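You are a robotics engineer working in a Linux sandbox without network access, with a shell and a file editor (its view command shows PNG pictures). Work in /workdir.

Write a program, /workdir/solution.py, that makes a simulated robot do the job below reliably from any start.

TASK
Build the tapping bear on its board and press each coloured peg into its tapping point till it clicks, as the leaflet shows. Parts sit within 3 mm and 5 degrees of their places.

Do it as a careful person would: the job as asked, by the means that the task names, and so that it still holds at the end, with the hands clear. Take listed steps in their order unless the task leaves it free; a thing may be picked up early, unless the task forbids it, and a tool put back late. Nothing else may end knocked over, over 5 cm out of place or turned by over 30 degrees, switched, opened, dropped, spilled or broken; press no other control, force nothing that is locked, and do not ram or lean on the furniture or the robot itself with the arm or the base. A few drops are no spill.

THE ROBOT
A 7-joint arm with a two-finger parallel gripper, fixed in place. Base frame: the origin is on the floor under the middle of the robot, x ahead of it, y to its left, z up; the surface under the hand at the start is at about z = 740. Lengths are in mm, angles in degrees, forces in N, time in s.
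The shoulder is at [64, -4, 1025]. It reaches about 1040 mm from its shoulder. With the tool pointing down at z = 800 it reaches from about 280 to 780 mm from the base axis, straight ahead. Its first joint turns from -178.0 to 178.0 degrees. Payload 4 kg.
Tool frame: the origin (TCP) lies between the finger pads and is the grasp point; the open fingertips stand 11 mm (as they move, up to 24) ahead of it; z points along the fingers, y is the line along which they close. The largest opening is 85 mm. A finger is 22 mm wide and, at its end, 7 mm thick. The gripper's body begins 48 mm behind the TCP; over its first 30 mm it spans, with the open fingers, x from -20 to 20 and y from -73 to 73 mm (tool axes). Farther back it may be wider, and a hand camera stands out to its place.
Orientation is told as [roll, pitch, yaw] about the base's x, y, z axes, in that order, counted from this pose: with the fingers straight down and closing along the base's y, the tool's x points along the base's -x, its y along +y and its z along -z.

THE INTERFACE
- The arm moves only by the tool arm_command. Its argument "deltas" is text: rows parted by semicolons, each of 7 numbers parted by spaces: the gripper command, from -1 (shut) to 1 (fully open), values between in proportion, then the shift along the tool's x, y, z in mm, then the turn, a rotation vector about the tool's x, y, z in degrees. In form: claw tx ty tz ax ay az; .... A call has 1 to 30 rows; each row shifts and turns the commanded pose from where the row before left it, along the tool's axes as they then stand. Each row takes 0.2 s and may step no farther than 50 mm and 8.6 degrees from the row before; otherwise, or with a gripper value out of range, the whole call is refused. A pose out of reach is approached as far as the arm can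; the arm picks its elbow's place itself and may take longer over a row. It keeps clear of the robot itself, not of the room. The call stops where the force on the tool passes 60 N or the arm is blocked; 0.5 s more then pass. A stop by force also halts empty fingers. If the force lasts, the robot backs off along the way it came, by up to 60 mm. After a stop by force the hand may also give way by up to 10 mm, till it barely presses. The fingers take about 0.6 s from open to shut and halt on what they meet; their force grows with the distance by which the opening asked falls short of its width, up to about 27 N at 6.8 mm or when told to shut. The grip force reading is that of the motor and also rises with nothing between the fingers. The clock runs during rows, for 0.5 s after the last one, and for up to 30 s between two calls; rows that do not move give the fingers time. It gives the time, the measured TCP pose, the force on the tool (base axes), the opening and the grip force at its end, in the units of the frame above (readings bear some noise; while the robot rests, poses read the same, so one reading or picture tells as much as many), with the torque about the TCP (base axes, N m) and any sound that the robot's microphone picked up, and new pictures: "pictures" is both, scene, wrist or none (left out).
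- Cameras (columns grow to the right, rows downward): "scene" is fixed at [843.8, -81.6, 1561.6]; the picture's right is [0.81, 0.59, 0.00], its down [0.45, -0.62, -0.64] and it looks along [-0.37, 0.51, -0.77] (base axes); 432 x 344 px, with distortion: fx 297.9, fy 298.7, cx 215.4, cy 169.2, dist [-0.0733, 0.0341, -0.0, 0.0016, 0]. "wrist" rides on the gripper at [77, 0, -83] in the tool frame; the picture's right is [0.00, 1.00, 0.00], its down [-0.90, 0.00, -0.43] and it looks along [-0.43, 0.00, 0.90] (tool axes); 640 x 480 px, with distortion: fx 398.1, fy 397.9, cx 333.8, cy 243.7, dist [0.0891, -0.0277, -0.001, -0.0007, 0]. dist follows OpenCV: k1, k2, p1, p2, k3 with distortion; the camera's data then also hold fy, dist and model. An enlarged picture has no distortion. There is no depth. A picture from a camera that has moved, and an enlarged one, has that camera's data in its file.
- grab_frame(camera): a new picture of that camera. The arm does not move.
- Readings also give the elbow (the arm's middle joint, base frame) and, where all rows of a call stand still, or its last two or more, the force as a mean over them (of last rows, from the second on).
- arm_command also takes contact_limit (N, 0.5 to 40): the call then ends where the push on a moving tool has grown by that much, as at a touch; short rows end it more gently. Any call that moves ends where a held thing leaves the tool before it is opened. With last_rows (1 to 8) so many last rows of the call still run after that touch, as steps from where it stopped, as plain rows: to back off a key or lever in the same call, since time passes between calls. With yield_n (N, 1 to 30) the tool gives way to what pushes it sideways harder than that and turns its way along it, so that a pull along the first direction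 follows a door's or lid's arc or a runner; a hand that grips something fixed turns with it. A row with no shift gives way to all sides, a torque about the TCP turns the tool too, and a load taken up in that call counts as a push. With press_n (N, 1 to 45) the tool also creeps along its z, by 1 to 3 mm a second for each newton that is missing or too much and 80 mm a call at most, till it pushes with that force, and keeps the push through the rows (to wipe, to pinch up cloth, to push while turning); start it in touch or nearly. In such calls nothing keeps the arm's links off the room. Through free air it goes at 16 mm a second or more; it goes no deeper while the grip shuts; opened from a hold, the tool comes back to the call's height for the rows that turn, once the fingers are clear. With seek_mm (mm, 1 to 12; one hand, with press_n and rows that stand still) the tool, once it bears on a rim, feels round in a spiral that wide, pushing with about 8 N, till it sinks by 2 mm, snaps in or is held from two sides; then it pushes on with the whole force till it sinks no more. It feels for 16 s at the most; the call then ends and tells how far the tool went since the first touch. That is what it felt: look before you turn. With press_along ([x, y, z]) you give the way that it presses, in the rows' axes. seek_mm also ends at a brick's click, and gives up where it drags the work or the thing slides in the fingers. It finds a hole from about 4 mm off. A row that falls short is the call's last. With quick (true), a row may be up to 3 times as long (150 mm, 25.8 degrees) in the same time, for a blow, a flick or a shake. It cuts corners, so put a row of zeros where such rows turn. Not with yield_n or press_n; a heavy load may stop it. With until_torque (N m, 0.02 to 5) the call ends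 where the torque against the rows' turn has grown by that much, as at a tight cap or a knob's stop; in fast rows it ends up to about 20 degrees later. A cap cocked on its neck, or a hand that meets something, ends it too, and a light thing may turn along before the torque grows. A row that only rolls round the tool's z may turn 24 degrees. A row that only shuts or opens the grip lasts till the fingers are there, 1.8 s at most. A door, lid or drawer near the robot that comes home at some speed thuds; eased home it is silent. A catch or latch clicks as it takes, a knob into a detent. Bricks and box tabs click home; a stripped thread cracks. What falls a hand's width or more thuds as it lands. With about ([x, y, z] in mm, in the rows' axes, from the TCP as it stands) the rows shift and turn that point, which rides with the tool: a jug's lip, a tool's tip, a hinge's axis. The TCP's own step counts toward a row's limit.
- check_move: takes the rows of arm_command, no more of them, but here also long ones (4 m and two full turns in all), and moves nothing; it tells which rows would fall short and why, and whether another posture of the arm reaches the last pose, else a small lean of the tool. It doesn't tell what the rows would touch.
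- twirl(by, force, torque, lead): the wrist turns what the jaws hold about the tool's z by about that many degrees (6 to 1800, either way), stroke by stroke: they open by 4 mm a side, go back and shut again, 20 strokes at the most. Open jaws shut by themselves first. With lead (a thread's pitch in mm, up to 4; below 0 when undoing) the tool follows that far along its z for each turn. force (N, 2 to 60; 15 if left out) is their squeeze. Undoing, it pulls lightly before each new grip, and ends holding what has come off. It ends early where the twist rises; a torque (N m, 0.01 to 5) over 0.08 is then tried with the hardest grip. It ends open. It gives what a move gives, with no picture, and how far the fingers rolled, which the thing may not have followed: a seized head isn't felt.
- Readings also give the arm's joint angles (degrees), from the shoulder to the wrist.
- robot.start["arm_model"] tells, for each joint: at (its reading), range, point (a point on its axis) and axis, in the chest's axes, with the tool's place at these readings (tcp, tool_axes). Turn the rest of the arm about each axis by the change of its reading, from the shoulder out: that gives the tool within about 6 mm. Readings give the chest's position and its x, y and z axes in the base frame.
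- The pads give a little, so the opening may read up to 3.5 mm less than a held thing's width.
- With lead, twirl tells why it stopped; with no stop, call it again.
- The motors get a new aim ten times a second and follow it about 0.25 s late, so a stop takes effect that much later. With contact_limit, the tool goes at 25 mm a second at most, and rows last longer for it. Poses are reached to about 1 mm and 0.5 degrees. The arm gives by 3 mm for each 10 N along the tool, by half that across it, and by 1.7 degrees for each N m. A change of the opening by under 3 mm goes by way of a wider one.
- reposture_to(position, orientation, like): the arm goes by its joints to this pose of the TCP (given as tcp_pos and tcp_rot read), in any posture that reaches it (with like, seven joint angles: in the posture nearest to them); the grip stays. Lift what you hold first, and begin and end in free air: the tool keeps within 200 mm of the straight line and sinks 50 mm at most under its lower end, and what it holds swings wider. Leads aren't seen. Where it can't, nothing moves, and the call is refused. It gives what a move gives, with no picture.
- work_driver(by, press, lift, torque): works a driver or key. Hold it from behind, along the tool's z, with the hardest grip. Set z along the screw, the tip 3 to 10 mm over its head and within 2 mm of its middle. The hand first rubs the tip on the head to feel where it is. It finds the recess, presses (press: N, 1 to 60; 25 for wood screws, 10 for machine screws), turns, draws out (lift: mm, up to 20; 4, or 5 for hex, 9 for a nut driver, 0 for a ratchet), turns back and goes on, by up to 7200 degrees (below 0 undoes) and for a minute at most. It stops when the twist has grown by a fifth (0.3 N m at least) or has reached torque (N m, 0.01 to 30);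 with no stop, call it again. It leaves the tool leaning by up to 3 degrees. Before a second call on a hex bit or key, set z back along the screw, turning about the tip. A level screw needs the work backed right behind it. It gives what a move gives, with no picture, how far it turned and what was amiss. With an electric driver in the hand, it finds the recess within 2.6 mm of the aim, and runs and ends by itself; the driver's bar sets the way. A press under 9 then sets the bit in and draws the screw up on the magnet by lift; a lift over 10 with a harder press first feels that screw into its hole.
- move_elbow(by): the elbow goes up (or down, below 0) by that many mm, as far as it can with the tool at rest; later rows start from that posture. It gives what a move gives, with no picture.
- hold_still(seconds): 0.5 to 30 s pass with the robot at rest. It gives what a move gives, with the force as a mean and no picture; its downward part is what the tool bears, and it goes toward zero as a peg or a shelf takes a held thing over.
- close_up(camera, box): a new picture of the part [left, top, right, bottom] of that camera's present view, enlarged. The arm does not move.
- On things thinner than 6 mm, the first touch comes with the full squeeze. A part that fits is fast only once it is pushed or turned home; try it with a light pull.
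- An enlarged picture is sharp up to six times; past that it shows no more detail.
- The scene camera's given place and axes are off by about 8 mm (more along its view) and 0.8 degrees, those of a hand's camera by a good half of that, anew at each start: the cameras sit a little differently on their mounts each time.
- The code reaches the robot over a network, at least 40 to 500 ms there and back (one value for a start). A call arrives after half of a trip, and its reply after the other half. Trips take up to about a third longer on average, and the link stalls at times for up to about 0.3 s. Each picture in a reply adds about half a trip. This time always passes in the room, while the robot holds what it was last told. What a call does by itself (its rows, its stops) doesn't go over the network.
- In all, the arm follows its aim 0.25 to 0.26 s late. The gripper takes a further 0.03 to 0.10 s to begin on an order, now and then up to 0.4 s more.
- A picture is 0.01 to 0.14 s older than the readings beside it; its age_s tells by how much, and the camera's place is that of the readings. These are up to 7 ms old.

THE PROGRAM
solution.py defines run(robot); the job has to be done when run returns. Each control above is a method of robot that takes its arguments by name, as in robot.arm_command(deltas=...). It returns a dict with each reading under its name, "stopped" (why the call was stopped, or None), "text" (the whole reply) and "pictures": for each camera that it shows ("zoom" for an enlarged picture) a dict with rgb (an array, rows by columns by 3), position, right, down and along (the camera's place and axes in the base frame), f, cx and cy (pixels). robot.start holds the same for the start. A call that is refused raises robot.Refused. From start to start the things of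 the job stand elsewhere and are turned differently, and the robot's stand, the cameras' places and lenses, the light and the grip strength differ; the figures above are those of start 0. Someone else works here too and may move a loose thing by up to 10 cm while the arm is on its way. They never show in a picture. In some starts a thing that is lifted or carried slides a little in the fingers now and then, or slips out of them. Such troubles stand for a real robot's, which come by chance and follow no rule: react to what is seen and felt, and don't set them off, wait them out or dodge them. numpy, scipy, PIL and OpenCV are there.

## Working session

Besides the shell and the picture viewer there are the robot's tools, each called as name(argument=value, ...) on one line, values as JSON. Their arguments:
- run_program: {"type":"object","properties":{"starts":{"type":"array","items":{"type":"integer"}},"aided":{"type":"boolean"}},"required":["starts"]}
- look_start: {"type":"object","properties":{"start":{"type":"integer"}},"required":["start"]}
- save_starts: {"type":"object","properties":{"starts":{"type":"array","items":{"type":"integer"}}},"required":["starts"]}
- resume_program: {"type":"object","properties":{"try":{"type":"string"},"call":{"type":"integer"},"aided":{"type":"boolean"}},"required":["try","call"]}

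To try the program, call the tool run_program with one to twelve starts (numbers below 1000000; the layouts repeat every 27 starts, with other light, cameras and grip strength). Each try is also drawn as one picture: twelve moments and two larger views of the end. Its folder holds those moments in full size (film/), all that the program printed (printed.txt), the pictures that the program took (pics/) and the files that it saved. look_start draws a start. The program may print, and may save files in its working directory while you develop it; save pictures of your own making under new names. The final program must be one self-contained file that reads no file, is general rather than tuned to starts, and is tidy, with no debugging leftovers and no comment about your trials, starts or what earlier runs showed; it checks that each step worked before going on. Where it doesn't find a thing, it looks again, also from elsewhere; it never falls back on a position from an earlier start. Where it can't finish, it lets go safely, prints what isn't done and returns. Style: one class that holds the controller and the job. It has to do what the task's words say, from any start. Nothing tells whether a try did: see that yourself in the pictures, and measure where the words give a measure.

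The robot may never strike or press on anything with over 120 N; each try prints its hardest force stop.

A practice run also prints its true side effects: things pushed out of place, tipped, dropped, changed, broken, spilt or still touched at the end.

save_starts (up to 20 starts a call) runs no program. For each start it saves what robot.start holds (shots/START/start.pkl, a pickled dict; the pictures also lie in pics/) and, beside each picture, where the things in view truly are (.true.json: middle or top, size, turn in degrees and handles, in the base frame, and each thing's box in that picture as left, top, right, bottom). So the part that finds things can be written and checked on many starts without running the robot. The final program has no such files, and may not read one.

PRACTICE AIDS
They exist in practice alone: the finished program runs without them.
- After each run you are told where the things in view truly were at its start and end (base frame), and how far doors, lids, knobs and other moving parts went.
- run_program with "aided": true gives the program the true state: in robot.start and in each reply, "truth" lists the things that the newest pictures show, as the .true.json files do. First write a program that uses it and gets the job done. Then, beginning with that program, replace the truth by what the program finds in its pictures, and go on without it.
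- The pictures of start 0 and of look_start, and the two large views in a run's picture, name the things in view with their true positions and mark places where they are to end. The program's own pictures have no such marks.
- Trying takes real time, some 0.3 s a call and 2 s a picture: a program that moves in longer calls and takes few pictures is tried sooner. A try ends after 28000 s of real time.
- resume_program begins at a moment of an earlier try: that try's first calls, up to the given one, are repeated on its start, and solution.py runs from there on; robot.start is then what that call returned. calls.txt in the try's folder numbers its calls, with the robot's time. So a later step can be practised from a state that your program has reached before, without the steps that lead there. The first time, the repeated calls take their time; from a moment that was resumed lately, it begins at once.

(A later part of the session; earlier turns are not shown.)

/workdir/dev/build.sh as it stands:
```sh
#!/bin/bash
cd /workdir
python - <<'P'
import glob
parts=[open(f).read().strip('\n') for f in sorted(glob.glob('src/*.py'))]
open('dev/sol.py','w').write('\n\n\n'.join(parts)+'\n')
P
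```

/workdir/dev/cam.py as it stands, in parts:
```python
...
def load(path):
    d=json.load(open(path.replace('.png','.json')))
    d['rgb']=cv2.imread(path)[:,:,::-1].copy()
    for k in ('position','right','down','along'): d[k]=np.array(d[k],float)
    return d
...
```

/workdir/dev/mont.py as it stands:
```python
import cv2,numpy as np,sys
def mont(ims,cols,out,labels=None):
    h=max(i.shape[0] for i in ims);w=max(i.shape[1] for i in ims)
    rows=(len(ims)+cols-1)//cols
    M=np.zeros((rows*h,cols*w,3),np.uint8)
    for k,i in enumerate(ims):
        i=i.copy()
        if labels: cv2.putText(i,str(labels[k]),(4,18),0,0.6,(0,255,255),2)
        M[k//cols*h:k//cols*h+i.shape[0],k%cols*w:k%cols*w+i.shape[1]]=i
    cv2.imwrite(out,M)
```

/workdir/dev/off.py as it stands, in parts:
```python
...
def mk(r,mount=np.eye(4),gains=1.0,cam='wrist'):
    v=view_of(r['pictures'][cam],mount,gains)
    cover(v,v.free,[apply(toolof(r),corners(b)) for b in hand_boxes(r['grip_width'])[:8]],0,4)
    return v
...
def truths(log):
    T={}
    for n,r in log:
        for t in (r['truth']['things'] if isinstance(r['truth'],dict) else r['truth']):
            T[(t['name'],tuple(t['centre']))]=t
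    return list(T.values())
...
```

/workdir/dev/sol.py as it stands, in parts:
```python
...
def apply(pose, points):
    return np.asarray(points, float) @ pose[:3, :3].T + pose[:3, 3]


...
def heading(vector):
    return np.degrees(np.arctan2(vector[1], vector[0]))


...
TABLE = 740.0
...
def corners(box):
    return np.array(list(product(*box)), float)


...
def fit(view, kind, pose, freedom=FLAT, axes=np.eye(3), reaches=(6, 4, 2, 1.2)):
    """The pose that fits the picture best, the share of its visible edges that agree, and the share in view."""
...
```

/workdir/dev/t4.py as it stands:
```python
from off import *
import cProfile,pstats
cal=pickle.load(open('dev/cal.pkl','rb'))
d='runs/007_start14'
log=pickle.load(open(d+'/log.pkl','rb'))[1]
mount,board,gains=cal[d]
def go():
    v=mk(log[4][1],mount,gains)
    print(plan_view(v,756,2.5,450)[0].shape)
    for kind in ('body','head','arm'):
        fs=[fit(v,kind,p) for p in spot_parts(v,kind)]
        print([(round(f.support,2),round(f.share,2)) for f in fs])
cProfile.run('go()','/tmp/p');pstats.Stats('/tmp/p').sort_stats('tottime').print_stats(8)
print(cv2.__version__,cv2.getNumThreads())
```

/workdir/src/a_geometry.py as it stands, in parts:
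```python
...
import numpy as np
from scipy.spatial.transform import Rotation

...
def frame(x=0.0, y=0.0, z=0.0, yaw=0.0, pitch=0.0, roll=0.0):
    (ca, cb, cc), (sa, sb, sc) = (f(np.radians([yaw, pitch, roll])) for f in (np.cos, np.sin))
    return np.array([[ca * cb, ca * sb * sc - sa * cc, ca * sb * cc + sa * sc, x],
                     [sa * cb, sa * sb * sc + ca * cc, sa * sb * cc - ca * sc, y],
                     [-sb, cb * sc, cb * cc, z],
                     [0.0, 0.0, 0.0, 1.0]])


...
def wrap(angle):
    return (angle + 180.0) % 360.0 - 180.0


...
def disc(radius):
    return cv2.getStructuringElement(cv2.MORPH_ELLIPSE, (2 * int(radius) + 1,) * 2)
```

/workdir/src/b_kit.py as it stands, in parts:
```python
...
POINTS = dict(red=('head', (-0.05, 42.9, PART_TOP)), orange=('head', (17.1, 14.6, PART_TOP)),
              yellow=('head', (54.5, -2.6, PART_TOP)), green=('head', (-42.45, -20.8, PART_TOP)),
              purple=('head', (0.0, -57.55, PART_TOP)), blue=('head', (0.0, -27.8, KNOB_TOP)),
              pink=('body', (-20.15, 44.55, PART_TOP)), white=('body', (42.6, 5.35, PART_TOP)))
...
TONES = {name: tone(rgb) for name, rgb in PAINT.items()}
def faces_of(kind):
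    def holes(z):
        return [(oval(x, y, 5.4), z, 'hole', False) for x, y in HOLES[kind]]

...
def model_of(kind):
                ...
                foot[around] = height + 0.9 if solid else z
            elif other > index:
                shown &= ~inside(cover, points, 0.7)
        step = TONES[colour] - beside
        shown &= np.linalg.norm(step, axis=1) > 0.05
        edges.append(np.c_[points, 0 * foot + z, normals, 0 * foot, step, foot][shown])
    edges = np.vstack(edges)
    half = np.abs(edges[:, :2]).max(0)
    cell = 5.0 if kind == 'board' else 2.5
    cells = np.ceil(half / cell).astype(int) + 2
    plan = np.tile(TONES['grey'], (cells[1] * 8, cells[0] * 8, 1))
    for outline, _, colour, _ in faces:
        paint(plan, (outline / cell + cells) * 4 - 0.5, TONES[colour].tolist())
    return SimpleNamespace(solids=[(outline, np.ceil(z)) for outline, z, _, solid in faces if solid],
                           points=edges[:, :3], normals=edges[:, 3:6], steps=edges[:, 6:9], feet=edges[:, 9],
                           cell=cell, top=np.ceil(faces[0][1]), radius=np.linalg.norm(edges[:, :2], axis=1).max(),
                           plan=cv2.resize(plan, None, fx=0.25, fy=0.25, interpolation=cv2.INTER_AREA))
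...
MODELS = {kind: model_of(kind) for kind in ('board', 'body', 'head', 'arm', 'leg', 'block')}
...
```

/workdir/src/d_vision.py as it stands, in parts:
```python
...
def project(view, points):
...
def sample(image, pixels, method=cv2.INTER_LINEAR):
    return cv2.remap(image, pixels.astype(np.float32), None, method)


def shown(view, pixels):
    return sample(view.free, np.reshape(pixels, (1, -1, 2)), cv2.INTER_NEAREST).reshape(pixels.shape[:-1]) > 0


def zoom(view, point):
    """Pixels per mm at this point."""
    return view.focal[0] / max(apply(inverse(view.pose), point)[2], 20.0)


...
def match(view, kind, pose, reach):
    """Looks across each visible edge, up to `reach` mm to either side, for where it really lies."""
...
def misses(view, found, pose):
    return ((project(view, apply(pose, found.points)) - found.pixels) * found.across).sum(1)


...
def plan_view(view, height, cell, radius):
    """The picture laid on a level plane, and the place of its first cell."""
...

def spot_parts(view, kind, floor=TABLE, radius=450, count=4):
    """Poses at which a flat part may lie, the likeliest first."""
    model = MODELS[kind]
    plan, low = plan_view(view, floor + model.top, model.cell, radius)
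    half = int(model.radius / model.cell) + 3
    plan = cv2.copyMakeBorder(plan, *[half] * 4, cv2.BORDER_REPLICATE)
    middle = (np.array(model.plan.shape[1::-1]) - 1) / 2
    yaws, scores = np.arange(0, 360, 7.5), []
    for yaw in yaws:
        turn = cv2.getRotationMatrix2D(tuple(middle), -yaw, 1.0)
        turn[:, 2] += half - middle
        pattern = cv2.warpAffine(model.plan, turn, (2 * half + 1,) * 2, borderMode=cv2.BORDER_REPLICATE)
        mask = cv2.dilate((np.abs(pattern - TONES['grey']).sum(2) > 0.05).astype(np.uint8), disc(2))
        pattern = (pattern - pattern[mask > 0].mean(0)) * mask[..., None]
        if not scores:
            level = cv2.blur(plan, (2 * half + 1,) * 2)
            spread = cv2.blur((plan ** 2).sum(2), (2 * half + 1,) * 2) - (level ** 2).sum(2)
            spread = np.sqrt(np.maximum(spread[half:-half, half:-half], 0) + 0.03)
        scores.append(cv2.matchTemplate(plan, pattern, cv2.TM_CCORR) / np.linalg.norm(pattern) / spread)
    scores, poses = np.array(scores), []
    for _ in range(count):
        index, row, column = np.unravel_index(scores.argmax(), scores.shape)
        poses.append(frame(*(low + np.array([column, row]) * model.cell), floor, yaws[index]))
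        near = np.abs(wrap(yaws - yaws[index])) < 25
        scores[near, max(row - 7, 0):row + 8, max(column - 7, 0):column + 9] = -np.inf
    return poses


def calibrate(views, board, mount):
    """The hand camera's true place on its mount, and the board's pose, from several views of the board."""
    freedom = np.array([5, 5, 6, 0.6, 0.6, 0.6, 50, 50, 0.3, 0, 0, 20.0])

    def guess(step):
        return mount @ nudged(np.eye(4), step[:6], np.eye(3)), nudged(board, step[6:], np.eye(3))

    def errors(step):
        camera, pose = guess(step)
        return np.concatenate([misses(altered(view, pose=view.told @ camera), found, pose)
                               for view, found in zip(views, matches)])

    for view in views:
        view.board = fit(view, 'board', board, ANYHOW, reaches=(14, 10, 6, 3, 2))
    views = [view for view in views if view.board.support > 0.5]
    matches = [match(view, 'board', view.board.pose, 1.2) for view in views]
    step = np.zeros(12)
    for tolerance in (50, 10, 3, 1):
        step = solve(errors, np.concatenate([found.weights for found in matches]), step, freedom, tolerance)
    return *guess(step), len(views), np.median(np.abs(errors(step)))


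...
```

```bash
cd /workdir && python - <<'E'
s=open('src/d_vision.py').read()
old=s[s.index('def spot_parts('):s.index('def calibrate(')]
new='''def spot_parts(view, kind, floor=TABLE, radius=420, count=4):
    """Poses at which a flat part may lie, the likeliest first."""
    model = MODELS[kind]
    plan, low = plan_view(view, floor + model.top, model.cell, radius)
    half = int(model.radius / model.cell) + 3
    window = (2 * half + 1,) * 2
    spread = cv2.blur((plan ** 2).sum(2), window) - (cv2.blur(plan, window) ** 2).sum(2)
    size = [fft.next_fast_len(side + 2 * half, True) for side in spread.shape]
    spectrum = fft.rfft2(cv2.copyMakeBorder(plan, *[half] * 4, cv2.BORDER_REPLICATE), size, (0, 1))
    middle = (np.array(model.plan.shape[1::-1]) - 1) / 2
    yaws, scores, poses = np.arange(0, 360, 7.5), [], []
    for yaw in yaws:
        turn = cv2.getRotationMatrix2D(tuple(middle), -yaw, 1.0)
        turn[:, 2] += half - middle
        pattern = cv2.warpAffine(model.plan, turn, window, borderMode=cv2.BORDER_REPLICATE)
        mask = cv2.dilate((np.abs(pattern - TONES['grey']).sum(2) > 0.05).astype(np.uint8), disc(2))
        pattern = (pattern - pattern[mask > 0].mean(0)) * mask[..., None]
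        score = fft.irfft2((spectrum * fft.rfft2(pattern / np.linalg.norm(pattern), size, (0, 1)).conj()).sum(2), size)
        scores.append(score[:len(plan), :plan.shape[1]])
    scores = np.array(scores) / np.sqrt(spread + 0.03)
    for _ in range(count):
        index, row, column = np.unravel_index(scores.argmax(), scores.shape)
        poses.append(frame(*(low + np.array([column, row]) * model.cell), floor, yaws[index]))
        alike = np.abs(wrap(yaws - yaws[index])) < 40
        scores[alike, max(row - 7, 0):row + 8, max(column - 7, 0):column + 8] = -np.inf
    return poses


'''
open('src/d_vision.py','w').write(s.replace(old,new))
s=open('src/b_kit.py').read().replace("cell = 5.0 if kind == 'board' else 2.5","cell = 6.0 if kind == 'board' else 3.0")
open('src/b_kit.py','w').write(s)
s=open('src/a_geometry.py').read().replace("from scipy.spatial","from scipy import fft\nfrom scipy.spatial")
open('src/a_geometry.py','w').write(s)
E
dev/build.sh; timeout 100 python dev/t4.py | head -18; timeout 500 python -u dev/t3.py
```

```text
(319, 325, 3)
[(np.float64(0.16), np.float64(1.0)), (np.float64(0.16), np.float64(1.0)), (np.float64(0.16), np.float64(1.0)), (np.float64(0.12), np.float64(1.0))]
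[(np.float64(0.93), np.float64(1.0)), (np.float64(0.07), np.float64(0.85)), (np.float64(0.11), np.float64(0.95)), (np.float64(0.07), np.float64(1.0))]
[(np.float64(1.0), np.float64(1.0)), (np.float64(0.63), np.float64(1.0)), (np.float64(0.37), np.float64(1.0)), (np.float64(0.6), np.float64(1.0))]
Mon Dec 21 19:38:03 2026    /tmp/p

         73551 function calls (73535 primitive calls) in 2.273 seconds

   Ordered by: internal time
   List reduced from 217 to 8 due to restriction <8>

   ncalls  tottime  percall  cumtime  percall filename:lineno(function)
      192    0.361    0.002    0.361    0.002 {method 'conj' of 'numpy.ndarray' objects}
     1350    0.263    0.000    0.263    0.000 {method 'reduce' of 'numpy.ufunc' objects}
      147    0.251    0.002    0.252    0.002 {built-in method scipy.fft._pocketfft.pypocketfft.r2c}
        3    0.249    0.083    1.550    0.517 /workdir/dev/sol.py:433(spot_parts)
     2381    0.198    0.000    0.198    0.000 {built-in method numpy.asarray}
      696    0.138    0.000    0.273    0.000 /workdir/dev/sol.py:290(project)
FALSE start1 board arm 0.67 0.89 (np.float64(1.8), 'bear leg', -1)
FALSE start1 board leg 0.61 1.0 (np.float64(1.0), 'bear arm', 0)
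FALSE start1 left arm 0.67 0.89 (np.float64(1.9), 'bear leg', -1)
FALSE start1 left leg 0.61 1.0 (np.float64(1.0), 'bear arm', 0)
FALSE start1 left leg 0.65 1.0 (np.float64(2.9), 'bear arm', 0)
FALSE start1 right leg 0.61 1.0 (np.float64(1.2), 'bear arm', -1)
MISS start1 right block [0, 1] 0.72 0.84 0.73
MISS start1 far arm [] 1.0 0.62 1.0
FALSE start1 far leg 0.75 0.65 (np.float64(1.0), 'bear arm', -1)
runs/007_start1 8.1
FALSE start12 board leg 0.61 1.0 (np.float64(2.7), 'bear arm', 1)
FALSE start12 board leg 0.65 1.0 (np.float64(4.4), 'bear arm', 0)
FALSE start12 left arm 0.63 1.0 (np.float64(2.3), 'bear leg', 0)
FALSE start12 left arm 0.62 1.0 (np.float64(2.3), 'bear leg', 1)
FALSE start12 left leg 0.6 1.0 (np.float64(3.2), 'bear arm', 0)
FALSE start12 right leg 0.64 1.0 (np.float64(4.1), 'bear arm', 0)
runs/007_start12 7.6
MISS start14 board head [] 0.87 0.77 0.87
FALSE start14 board head 0.87 0.77 (np.float64(3.0), 'bear head', 0)
MISS start14 board leg [] 1.0 0.86 1.0
FALSE start14 board leg 0.61 1.0 (np.float64(3.8), 'bear arm', 0)
FALSE start14 board leg 0.61 0.73 (np.float64(3.4), 'bear arm', 1)
FALSE start14 left arm 0.63 1.0 (np.float64(3.3), 'bear leg', 1)
FALSE start14 left arm 0.6 1.0 (np.float64(2.8), 'bear leg', 0)
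FALSE start14 right leg 0.6 1.0 (np.float64(1.7), 'bear arm', 0)
MISS start14 right block [0, 1] 0.75 0.95 0.75
runs/007_start14 7.3
MISS start15 board body [0] 0.67 0.91 0.67
MISS start15 board head [0] 0.67 0.8 0.67
MISS start15 board block [0, 1] 0.51 0.6 0.51
FALSE start15 left arm 0.61 1.0 (np.float64(2.7), 'bear leg', -1)
FALSE start15 left arm 0.62 1.0 (np.float64(2.6), 'bear leg', 0)
FALSE start15 right leg 0.61 1.0 (np.float64(2.3), 'bear arm', 0)
MISS start15 right block [0, 1] 0.65 1.0 0.66
runs/007_start15 6.0
FALSE start17 board leg 0.64 1.0 (np.float64(1.8), 'bear arm', -1)
MISS start17 board block [2] 0.7 0.69 0.7
FALSE start17 left arm 0.63 1.0 (np.float64(3.0), 'bear leg', 1)
FALSE start17 left arm 0.65 1.0 (np.float64(3.8), 'bear leg', 0)
FALSE start17 left leg 0.62 1.0 (np.float64(0.9), 'bear arm', -1)
FALSE start17 right leg 0.65 1.0 (np.float64(3.1), 'bear arm', 0)
FALSE start17 far leg 0.63 0.94 (np.float64(3.1), 'bear arm', -1)
runs/007_start17 8.2
FALSE start20 board leg 0.69 0.94 (np.float64(4.2), 'bear arm', 0)
FALSE start20 board leg 0.65 0.94 (np.float64(2.5), 'bear arm', -1)
MISS start20 board block [0, 1] 0.51 0.56 0.51
FALSE start20 left arm 0.63 1.0 (np.float64(3.1), 'bear leg', 0)
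FALSE start20 left arm 0.64 1.0 (np.float64(3.1), 'bear leg', 0)
FALSE start20 right leg 0.6 1.0 (np.float64(2.9), 'bear arm', 0)
MISS start20 right block [0, 1] 0.64 1.0 0.64
runs/007_start20 7.9
MISS start25 board block [0, 1] 0.6 0.54 0.6
FALSE start25 left arm 0.64 1.0 (np.float64(3.2), 'bear leg', 0)
FALSE start25 right leg 0.62 1.0 (np.float64(1.4), 'bear arm', 1)
FALSE start25 right block 0.65 0.83 (np.float64(36.1), 'peg block', -180)
FALSE start25 far leg 0.61 0.8 (np.float64(2.0), 'bear arm', 1)
runs/007_start25 5.0
MISS start3 board body [] 0.94 0.6 0.94
FALSE start3 left arm 0.64 1.0 (np.float64(3.0), 'bear leg', 1)
FALSE start3 left arm 0.64 1.0 (np.float64(2.9), 'bear leg', 0)
FALSE start3 left leg 0.6 1.0 (np.float64(3.0), 'bear arm', -1)
FALSE start3 right leg 0.62 1.0 (np.float64(2.5), 'bear arm', 0)
runs/007_start3 7.5
MISS start4 board body [] 0.84 0.91 0.84
FALSE start4 board body 0.84 0.91 (np.float64(3.1), 'bear body', 1)
FALSE start4 board arm 0.63 1.0 (np.float64(4.0), 'bear leg', 0)
MISS start4 board block [] 0.53 0.63 0.53
FALSE start4 left arm 0.64 1.0 (np.float64(4.7), 'bear leg', 0)
FALSE start4 left leg 0.64 0.93 (np.float64(2.9), 'bear arm', 0)
FALSE start4 right block 0.65 0.82 (np.float64(34.5), 'peg block', 0)
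runs/007_start4 5.8
MISS start6 board body [] 0.83 0.68 0.83
MISS start6 board arm [] 0.98 0.63 0.98
MISS start6 board block [0, 1] 0.7 0.52 0.7
FALSE start6 left arm 0.65 1.0 (np.float64(3.6), 'bear leg', 0)
FALSE start6 right leg 0.61 1.0 (np.float64(2.8), 'bear arm', 1)
FALSE start6 right block 0.64 0.9 (np.float64(35.2), 'peg block', 1)
runs/007_start6 7.4
MISS start8 board arm [] 1.0 0.68 1.0
MISS start8 board leg [] 0.8 0.51 0.8
FALSE start8 left arm 0.62 1.0 (np.float64(2.5), 'bear leg', 1)
FALSE start8 left leg 0.61 1.0 (np.float64(2.8), 'bear arm', 0)
FALSE start8 right leg 0.62 1.0 (np.float64(1.6), 'bear arm', 0)
MISS start8 right block [0, 1] 0.68 1.0 0.68
FALSE start8 far leg 0.64 0.92 (np.float64(2.5), 'bear arm', 0)
runs/007_start8 6.2
MISS start9 board head [0] 0.74 0.75 0.74
MISS start9 board arm [] 0.98 0.79 0.98
FALSE start9 board leg 0.6 1.0 (np.float64(2.8), 'bear arm', 0)
FALSE start9 board leg 0.69 0.76 (np.float64(1.9), 'bear arm', 1)
MISS start9 board block [] 0.54 0.59 0.54
FALSE start9 left arm 0.62 1.0 (np.float64(2.4), 'bear leg', 0)
FALSE start9 left leg 0.61 1.0 (np.float64(2.6), 'bear arm', 0)
FALSE start9 right leg 0.62 1.0 (np.float64(1.6), 'bear arm', 0)
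MISS start9 right block [0, 1] 0.73 1.0 0.73
MISS start9 far arm [] 0.95 0.7 0.95
FALSE start9 far leg 0.73 0.72 (np.float64(1.8), 'bear arm', 0)
runs/007_start9 9.0
body [0.67 0.8  0.86 0.94] [0.17 0.22 0.84]
head [0.67 0.76 0.85 0.93] [0.06 0.1  0.87]
arm [0.92 0.95 0.99 1.  ] [0.22 0.47 0.67]
leg [0.8  0.87 0.98 1.  ] [0.23 0.61 0.75]
block [0.51 0.52 0.7  0.89] [0.13 0.51 0.65]
```

```bash
cd /workdir && cat > dev/t5.py <<'E'
from off import *
cal=pickle.load(open('dev/cal.pkl','rb'))
d='runs/006_start0'
log=pickle.load(open(d+'/log.pkl','rb'))
mount,board,gains=cal[d];T=truths(log)
ims=[]
for i,(n,r) in enumerate(log):
    v=mk(r,mount,gains)
    out=[]
    im=cv2.resize(np.ascontiguousarray(v.rgb[:,:,::-1].astype(np.uint8)),None,fx=1.5,fy=1.5); 
    im[cv2.resize(v.free,None,fx=1.5,fy=1.5)==0,2]+=50
    for t in T:
        k=t['name'].split()[-1]
        if k=='peg':continue
        P=frame(*t['centre'][:2],740,t['yaw'])
        f=fit(v,k,P)
        if f.share>0.7:
            out.append(f"{k} {f.pose[:2,3]-P[:2,3]} {wrap(heading(f.pose[:,0])-t['yaw']):.2f} s{f.support:.2f}")
            m=match(v,k,f.pose,1.2);e=misses(v,m,f.pose);ok=np.abs(e)<max(.9*zoom(v,f.pose[:3,3]),1.1)
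            for u,o,w in zip(project(v,apply(f.pose,m.points)),ok,m.weights):
                cv2.circle(im,tuple(np.round((u+.5)*1.5-.5).astype(int)),1,(255,0,255) if w<.5 else (0,255,0) if o else (0,0,255),-1)
    print(i,n,' | '.join(out));ims.append(im)
mont([ims[i] for i in (7,9,15,19)],2,'dev/m1.png')
E
python dev/t5.py
```

```text
Traceback (most recent call last):
  File "/workdir/dev/t5.py", line 16, in <module>
    f=fit(v,k,P)
  File "/workdir/dev/sol.py", line 408, in fit
    found = match(view, kind, nudged(pose, step, axes), reach)
  File "/workdir/dev/sol.py", line 364, in match
    points, tangents, steps = edges_of(view, kind, pose)
                              ~~~~~~~~^^^^^^^^^^^^^^^^^^
  File "/workdir/dev/sol.py", line 342, in edges_of
    model = MODELS[kind]
            ~~~~~~^^^^^^
KeyError: 'leaflet'
```

View /workdir/dev/m1.png

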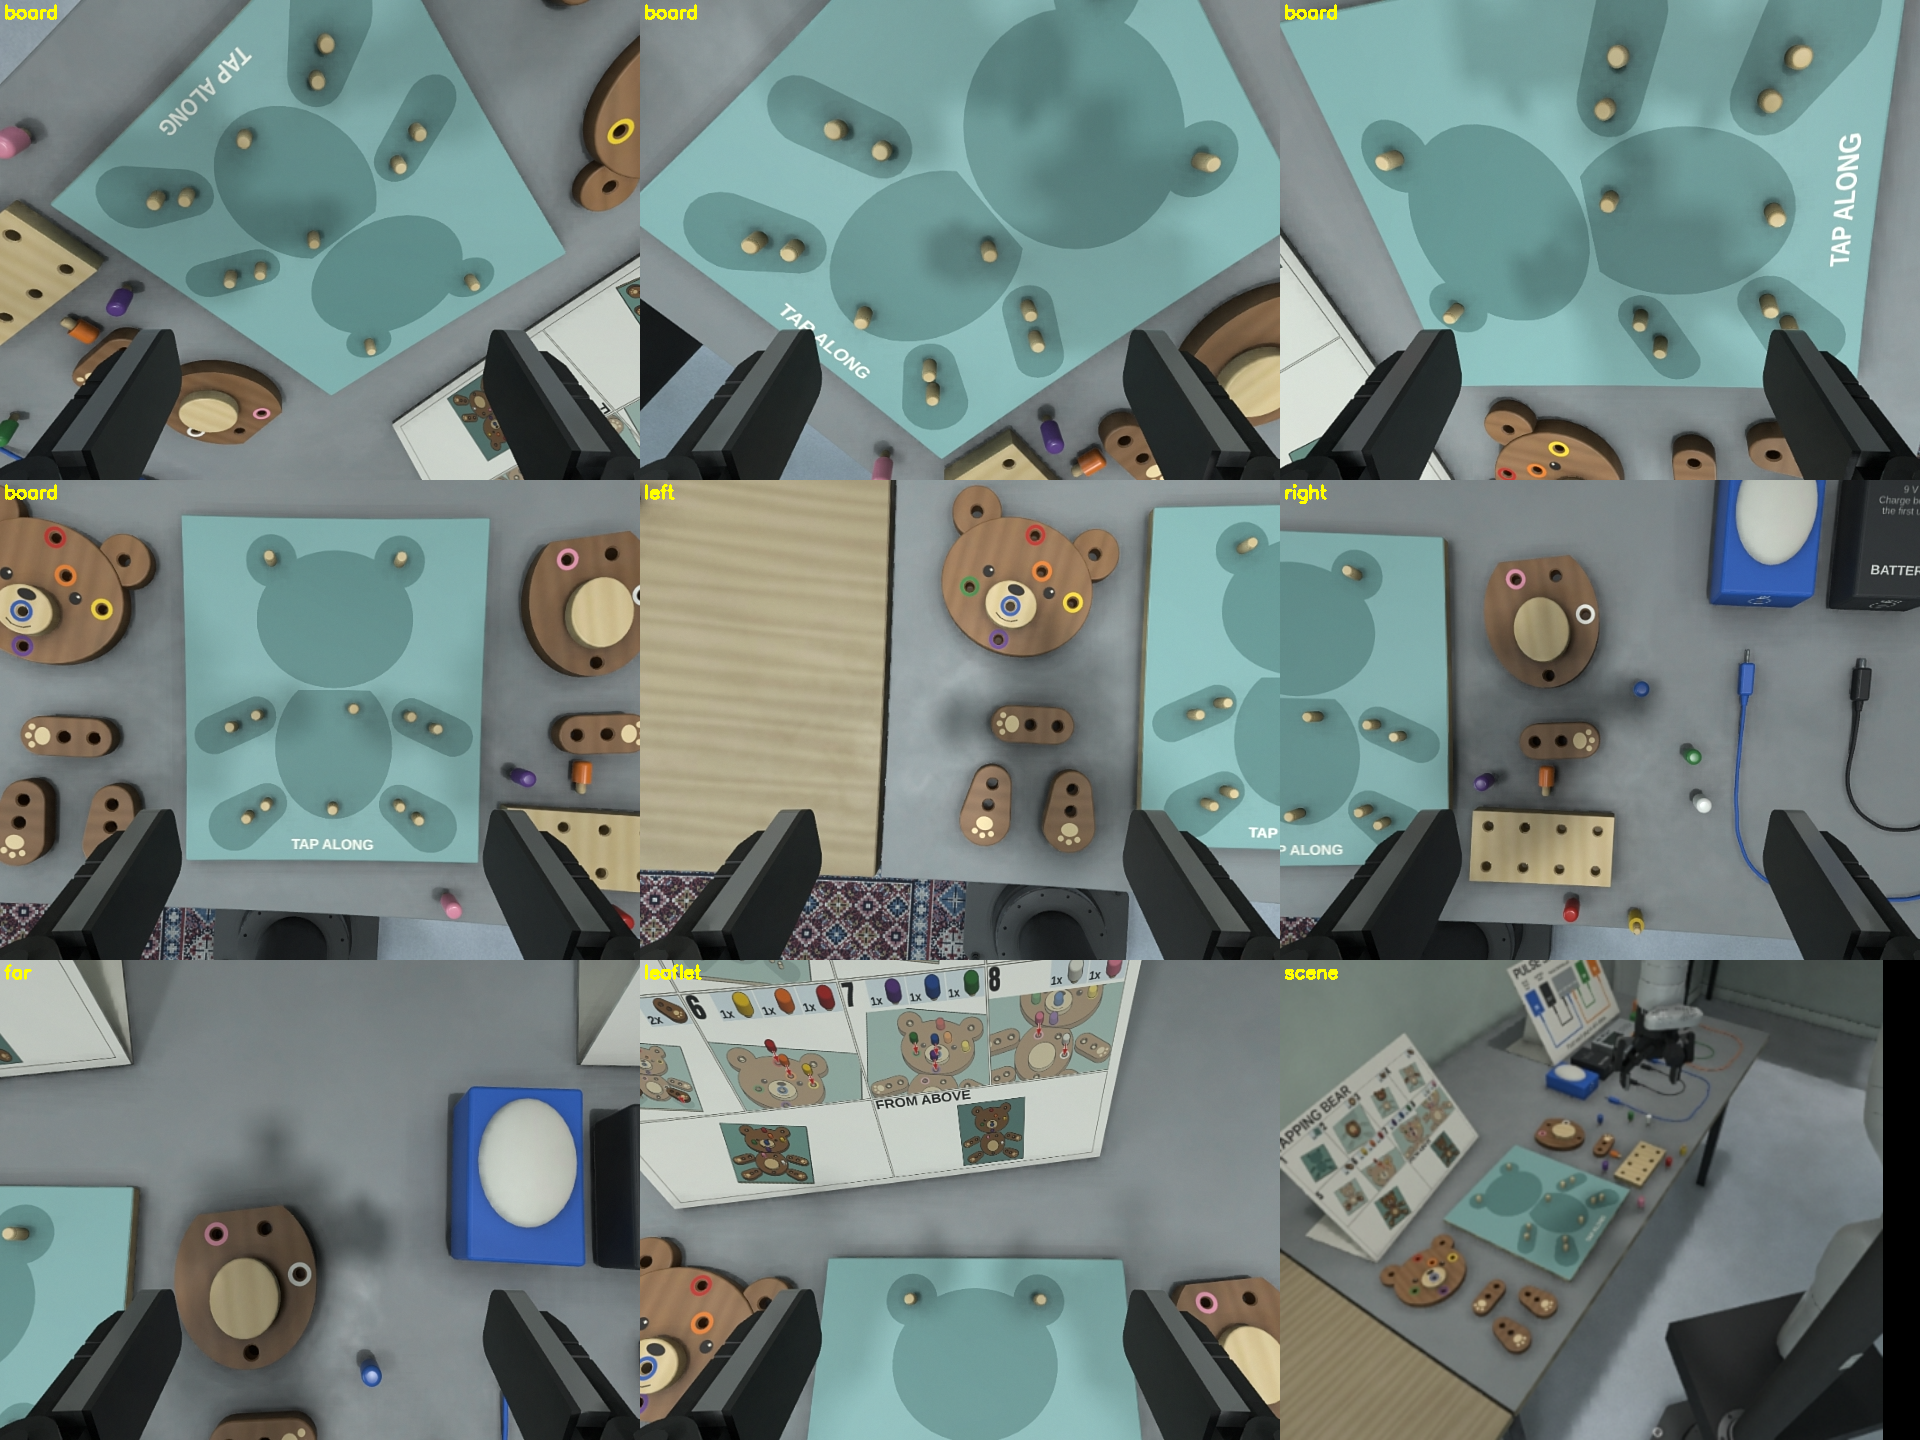

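```bash
cd /workdir && sed -i "s/if k=='peg':continue/if k not in MODELS:continue/; s/fx=1.5,fy=1.5/fx=1.25,fy=1.25/g; s/(u+.5)\*1.5/(u+.5)*1.25/" dev/t5.py && python dev/t5.py
```

```text
0 board board [-1.05 -1.13] -0.28 s0.97 | block [-0.64 -2.02] -0.10 s0.86
1 board board [-0.83 -1.28] -0.28 s0.98 | arm [-0.07 -1.33] -0.01 s1.00
2 board board [-0.89 -1.4 ] -0.27 s0.98 | arm [-0.5   0.49] -0.18 s0.98
3 board board [-1.04 -1.49] -0.25 s0.99
4 board board [-0.92 -1.39] -0.24 s0.97 | arm [-1.1   0.92] -0.18 s0.96
5 board board [-0.65 -1.37] -0.27 s0.97
6 board board [-0.9  -1.27] -0.25 s0.95
7 head head [ 0.04 -0.47] -0.20 s0.94
8 head head [ 0.45 -0.5 ] -0.26 s0.95
9 head head [ 0.22 -0.24] -0.28 s0.97
10 head head [ 0.21 -0.35] -0.25 s0.94
11 limb arm [ 0.16 -0.18] -0.38 s1.00 | leg [-0.84 -0.49] 0.44 s1.00 | leg [-0.4  -0.72] -0.02 s0.97
12 limb arm [ 0.44 -0.06] -0.31 s1.00 | leg [-0.53 -0.49] 0.42 s1.00
13 limb arm [ 0.69 -0.18] -0.36 s0.99 | leg [-0.16 -0.87] -0.21 s0.91 | leg [-0.16 -0.45] 0.20 s0.98
14 limb arm [ 0.38 -0.78] -0.22 s1.00 | leg [-0.45 -1.33] -0.38 s1.00 | leg [-0.44 -0.98] 0.41 s0.95
15 body body [-0.16 -0.64] -0.62 s0.97
16 body body [ 0.24 -1.  ] -0.52 s0.99
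17 body body [ 0.   -0.79] -0.54 s1.00
18 body body [ 0.13 -0.62] -0.62 s0.98
19 block arm [-0.05  0.39] 0.60 s1.00 | block [-0.5  -0.67] -0.13 s0.86
20 block block [-0.01 -0.98] -0.05 s0.85
21 block arm [0.04 0.12] 0.53 s1.00 | block [-0.05 -1.35] -0.09 s0.85
22 block arm [-0.42  0.16] 0.55 s0.99 | block [-0.76 -1.26] -0.14 s0.78
```

View /workdir/dev/m1.png

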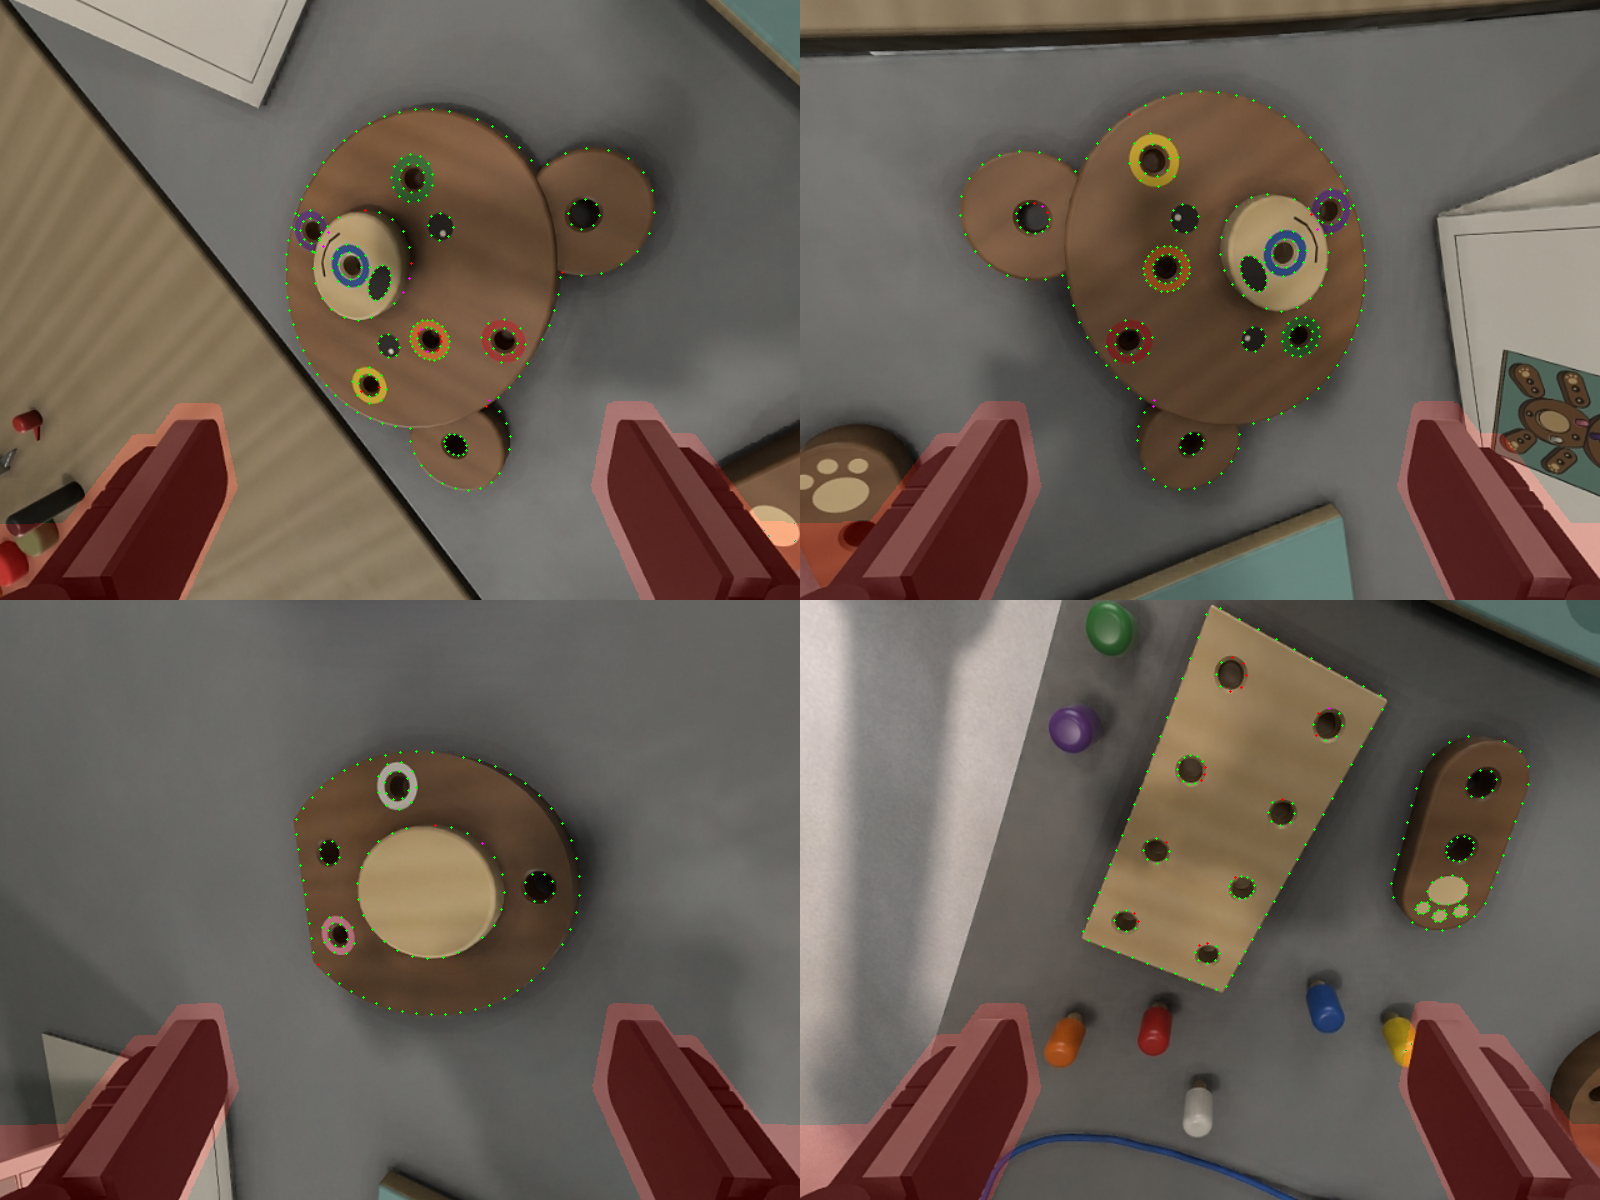

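```bash
cd /workdir && cat > dev/t6.py <<'E'
from off import *
cal=pickle.load(open('dev/cal.pkl','rb'))
C={c:[] for c in POINTS};tiles=[];labs=[]
for d in sorted(cal):
    log=pickle.load(open(d+'/log.pkl','rb'))
    if isinstance(log,tuple): log=log[1]
    mount,board,gains=cal[d];T=truths(log)
    vs=[mk(r,mount,gains) for n,r in log]
    for c in POINTS:
        t=[t for t in T if t['name']==c+' peg']
        if not t: tiles.append(np.zeros((110,110,3),np.uint8));continue
        t=t[0];p=np.array(t['centre']);p[2]+=4*(t['tilt']<10)
        best=None
        for v in vs:
            u=project(v,p)
            if shown(v,u+corners(((-12,12),(-12,12)))).all():
                z=zoom(v,p)
                if best is None or z>best[0]: best=(z,v,u)
        if best is None: tiles.append(np.zeros((110,110,3),np.uint8));continue
        z,v,u=best
        g=np.dstack(np.meshgrid(np.linspace(-25,25,110),np.linspace(-25,25,110)))*z+u
        tiles.append(sample(v.rgb,g,cv2.INTER_CUBIC).clip(0,255).astype(np.uint8)[:,:,::-1])
        tt=sample(v.tones,g)
        C[c].append(np.median(tt[48:62,48:62].reshape(-1,3),0)-[0,0,np.median(tt[...,2])])
        if t['tilt']>5: print(d,t)
for c in C:
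    a=np.array(C[c]);print(c,TONES[c][:2],'med',np.median(a,0),'min',a.min(0),'max',a.max(0))
n=len(tiles)//8
mont([tiles[j*8+i] for i in range(8) for j in range(n)],n,'dev/m1.png')
E
sed -i "s/return \[(oval(x, y, 5.4), z, 'hole', False) for x, y in HOLES\[kind\]\]/return [(oval(x, y, 4.7 if kind == 'block' else 5.4), z, 'hole', False) for x, y in HOLES[kind]]/" src/b_kit.py; dev/build.sh; python dev/t6.py
```

```text
runs/007_start12 {'name': 'green peg', 'centre': [556.0, 56.0, 747.0], 'size': [15.0, 15.0, 30.0], 'yaw': 54.0, 'tilt': 91, 'foot_top_z': [737.0, 758.0]}
runs/007_start14 {'name': 'orange peg', 'centre': [616.0, 185.0, 747.0], 'size': [15.0, 15.0, 30.0], 'yaw': -45.0, 'tilt': 91, 'foot_top_z': [737.0, 758.0]}
runs/007_start14 {'name': 'yellow peg', 'centre': [589.0, 20.0, 755.0], 'size': [15.0, 15.0, 30.0], 'yaw': -5.0, 'tilt': 180, 'foot_top_z': [740.0, 770.0]}
runs/007_start20 {'name': 'white peg', 'centre': [537.0, 302.0, 747.0], 'size': [15.0, 15.0, 30.0], 'yaw': -140.0, 'tilt': 91, 'foot_top_z': [737.0, 758.0]}
red [1.33 0.  ] med [ 0.87 -0.07 -0.18] min [ 0.48 -0.14 -0.54] max [ 1.14 -0.03  0.09]
orange [ 0.63 -0.71] med [ 0.6  -0.79 -0.13] min [ 0.41 -0.9  -0.34] max [ 0.67 -0.48  0.02]
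yellow [ 0.19 -1.15] med [ 0.15 -1.08 -0.02] min [ 0.12 -1.42 -0.29] max [ 0.22 -0.74  0.18]
green [-0.69 -0.63] med [-0.51 -0.49 -0.24] min [-0.59 -0.58 -0.63] max [-0.21 -0.24  0.1 ]
purple [0.47 0.68] med [ 0.28  0.53 -0.17] min [ 0.19  0.29 -0.54] max [0.38 0.67 0.1 ]
blue [-0.39  0.54] med [-0.31  0.41 -0.15] min [-0.42  0.15 -0.51] max [-0.08  0.49  0.17]
pink [0.54 0.12] med [0.42 0.08 0.08] min [ 0.38  0.06 -0.27] max [0.55 0.1  0.19]
white [ 0.03 -0.05] med [ 0.01 -0.07  0.29] min [-0.06 -0.12 -0.  ] max [ 0.04 -0.04  0.39]
```

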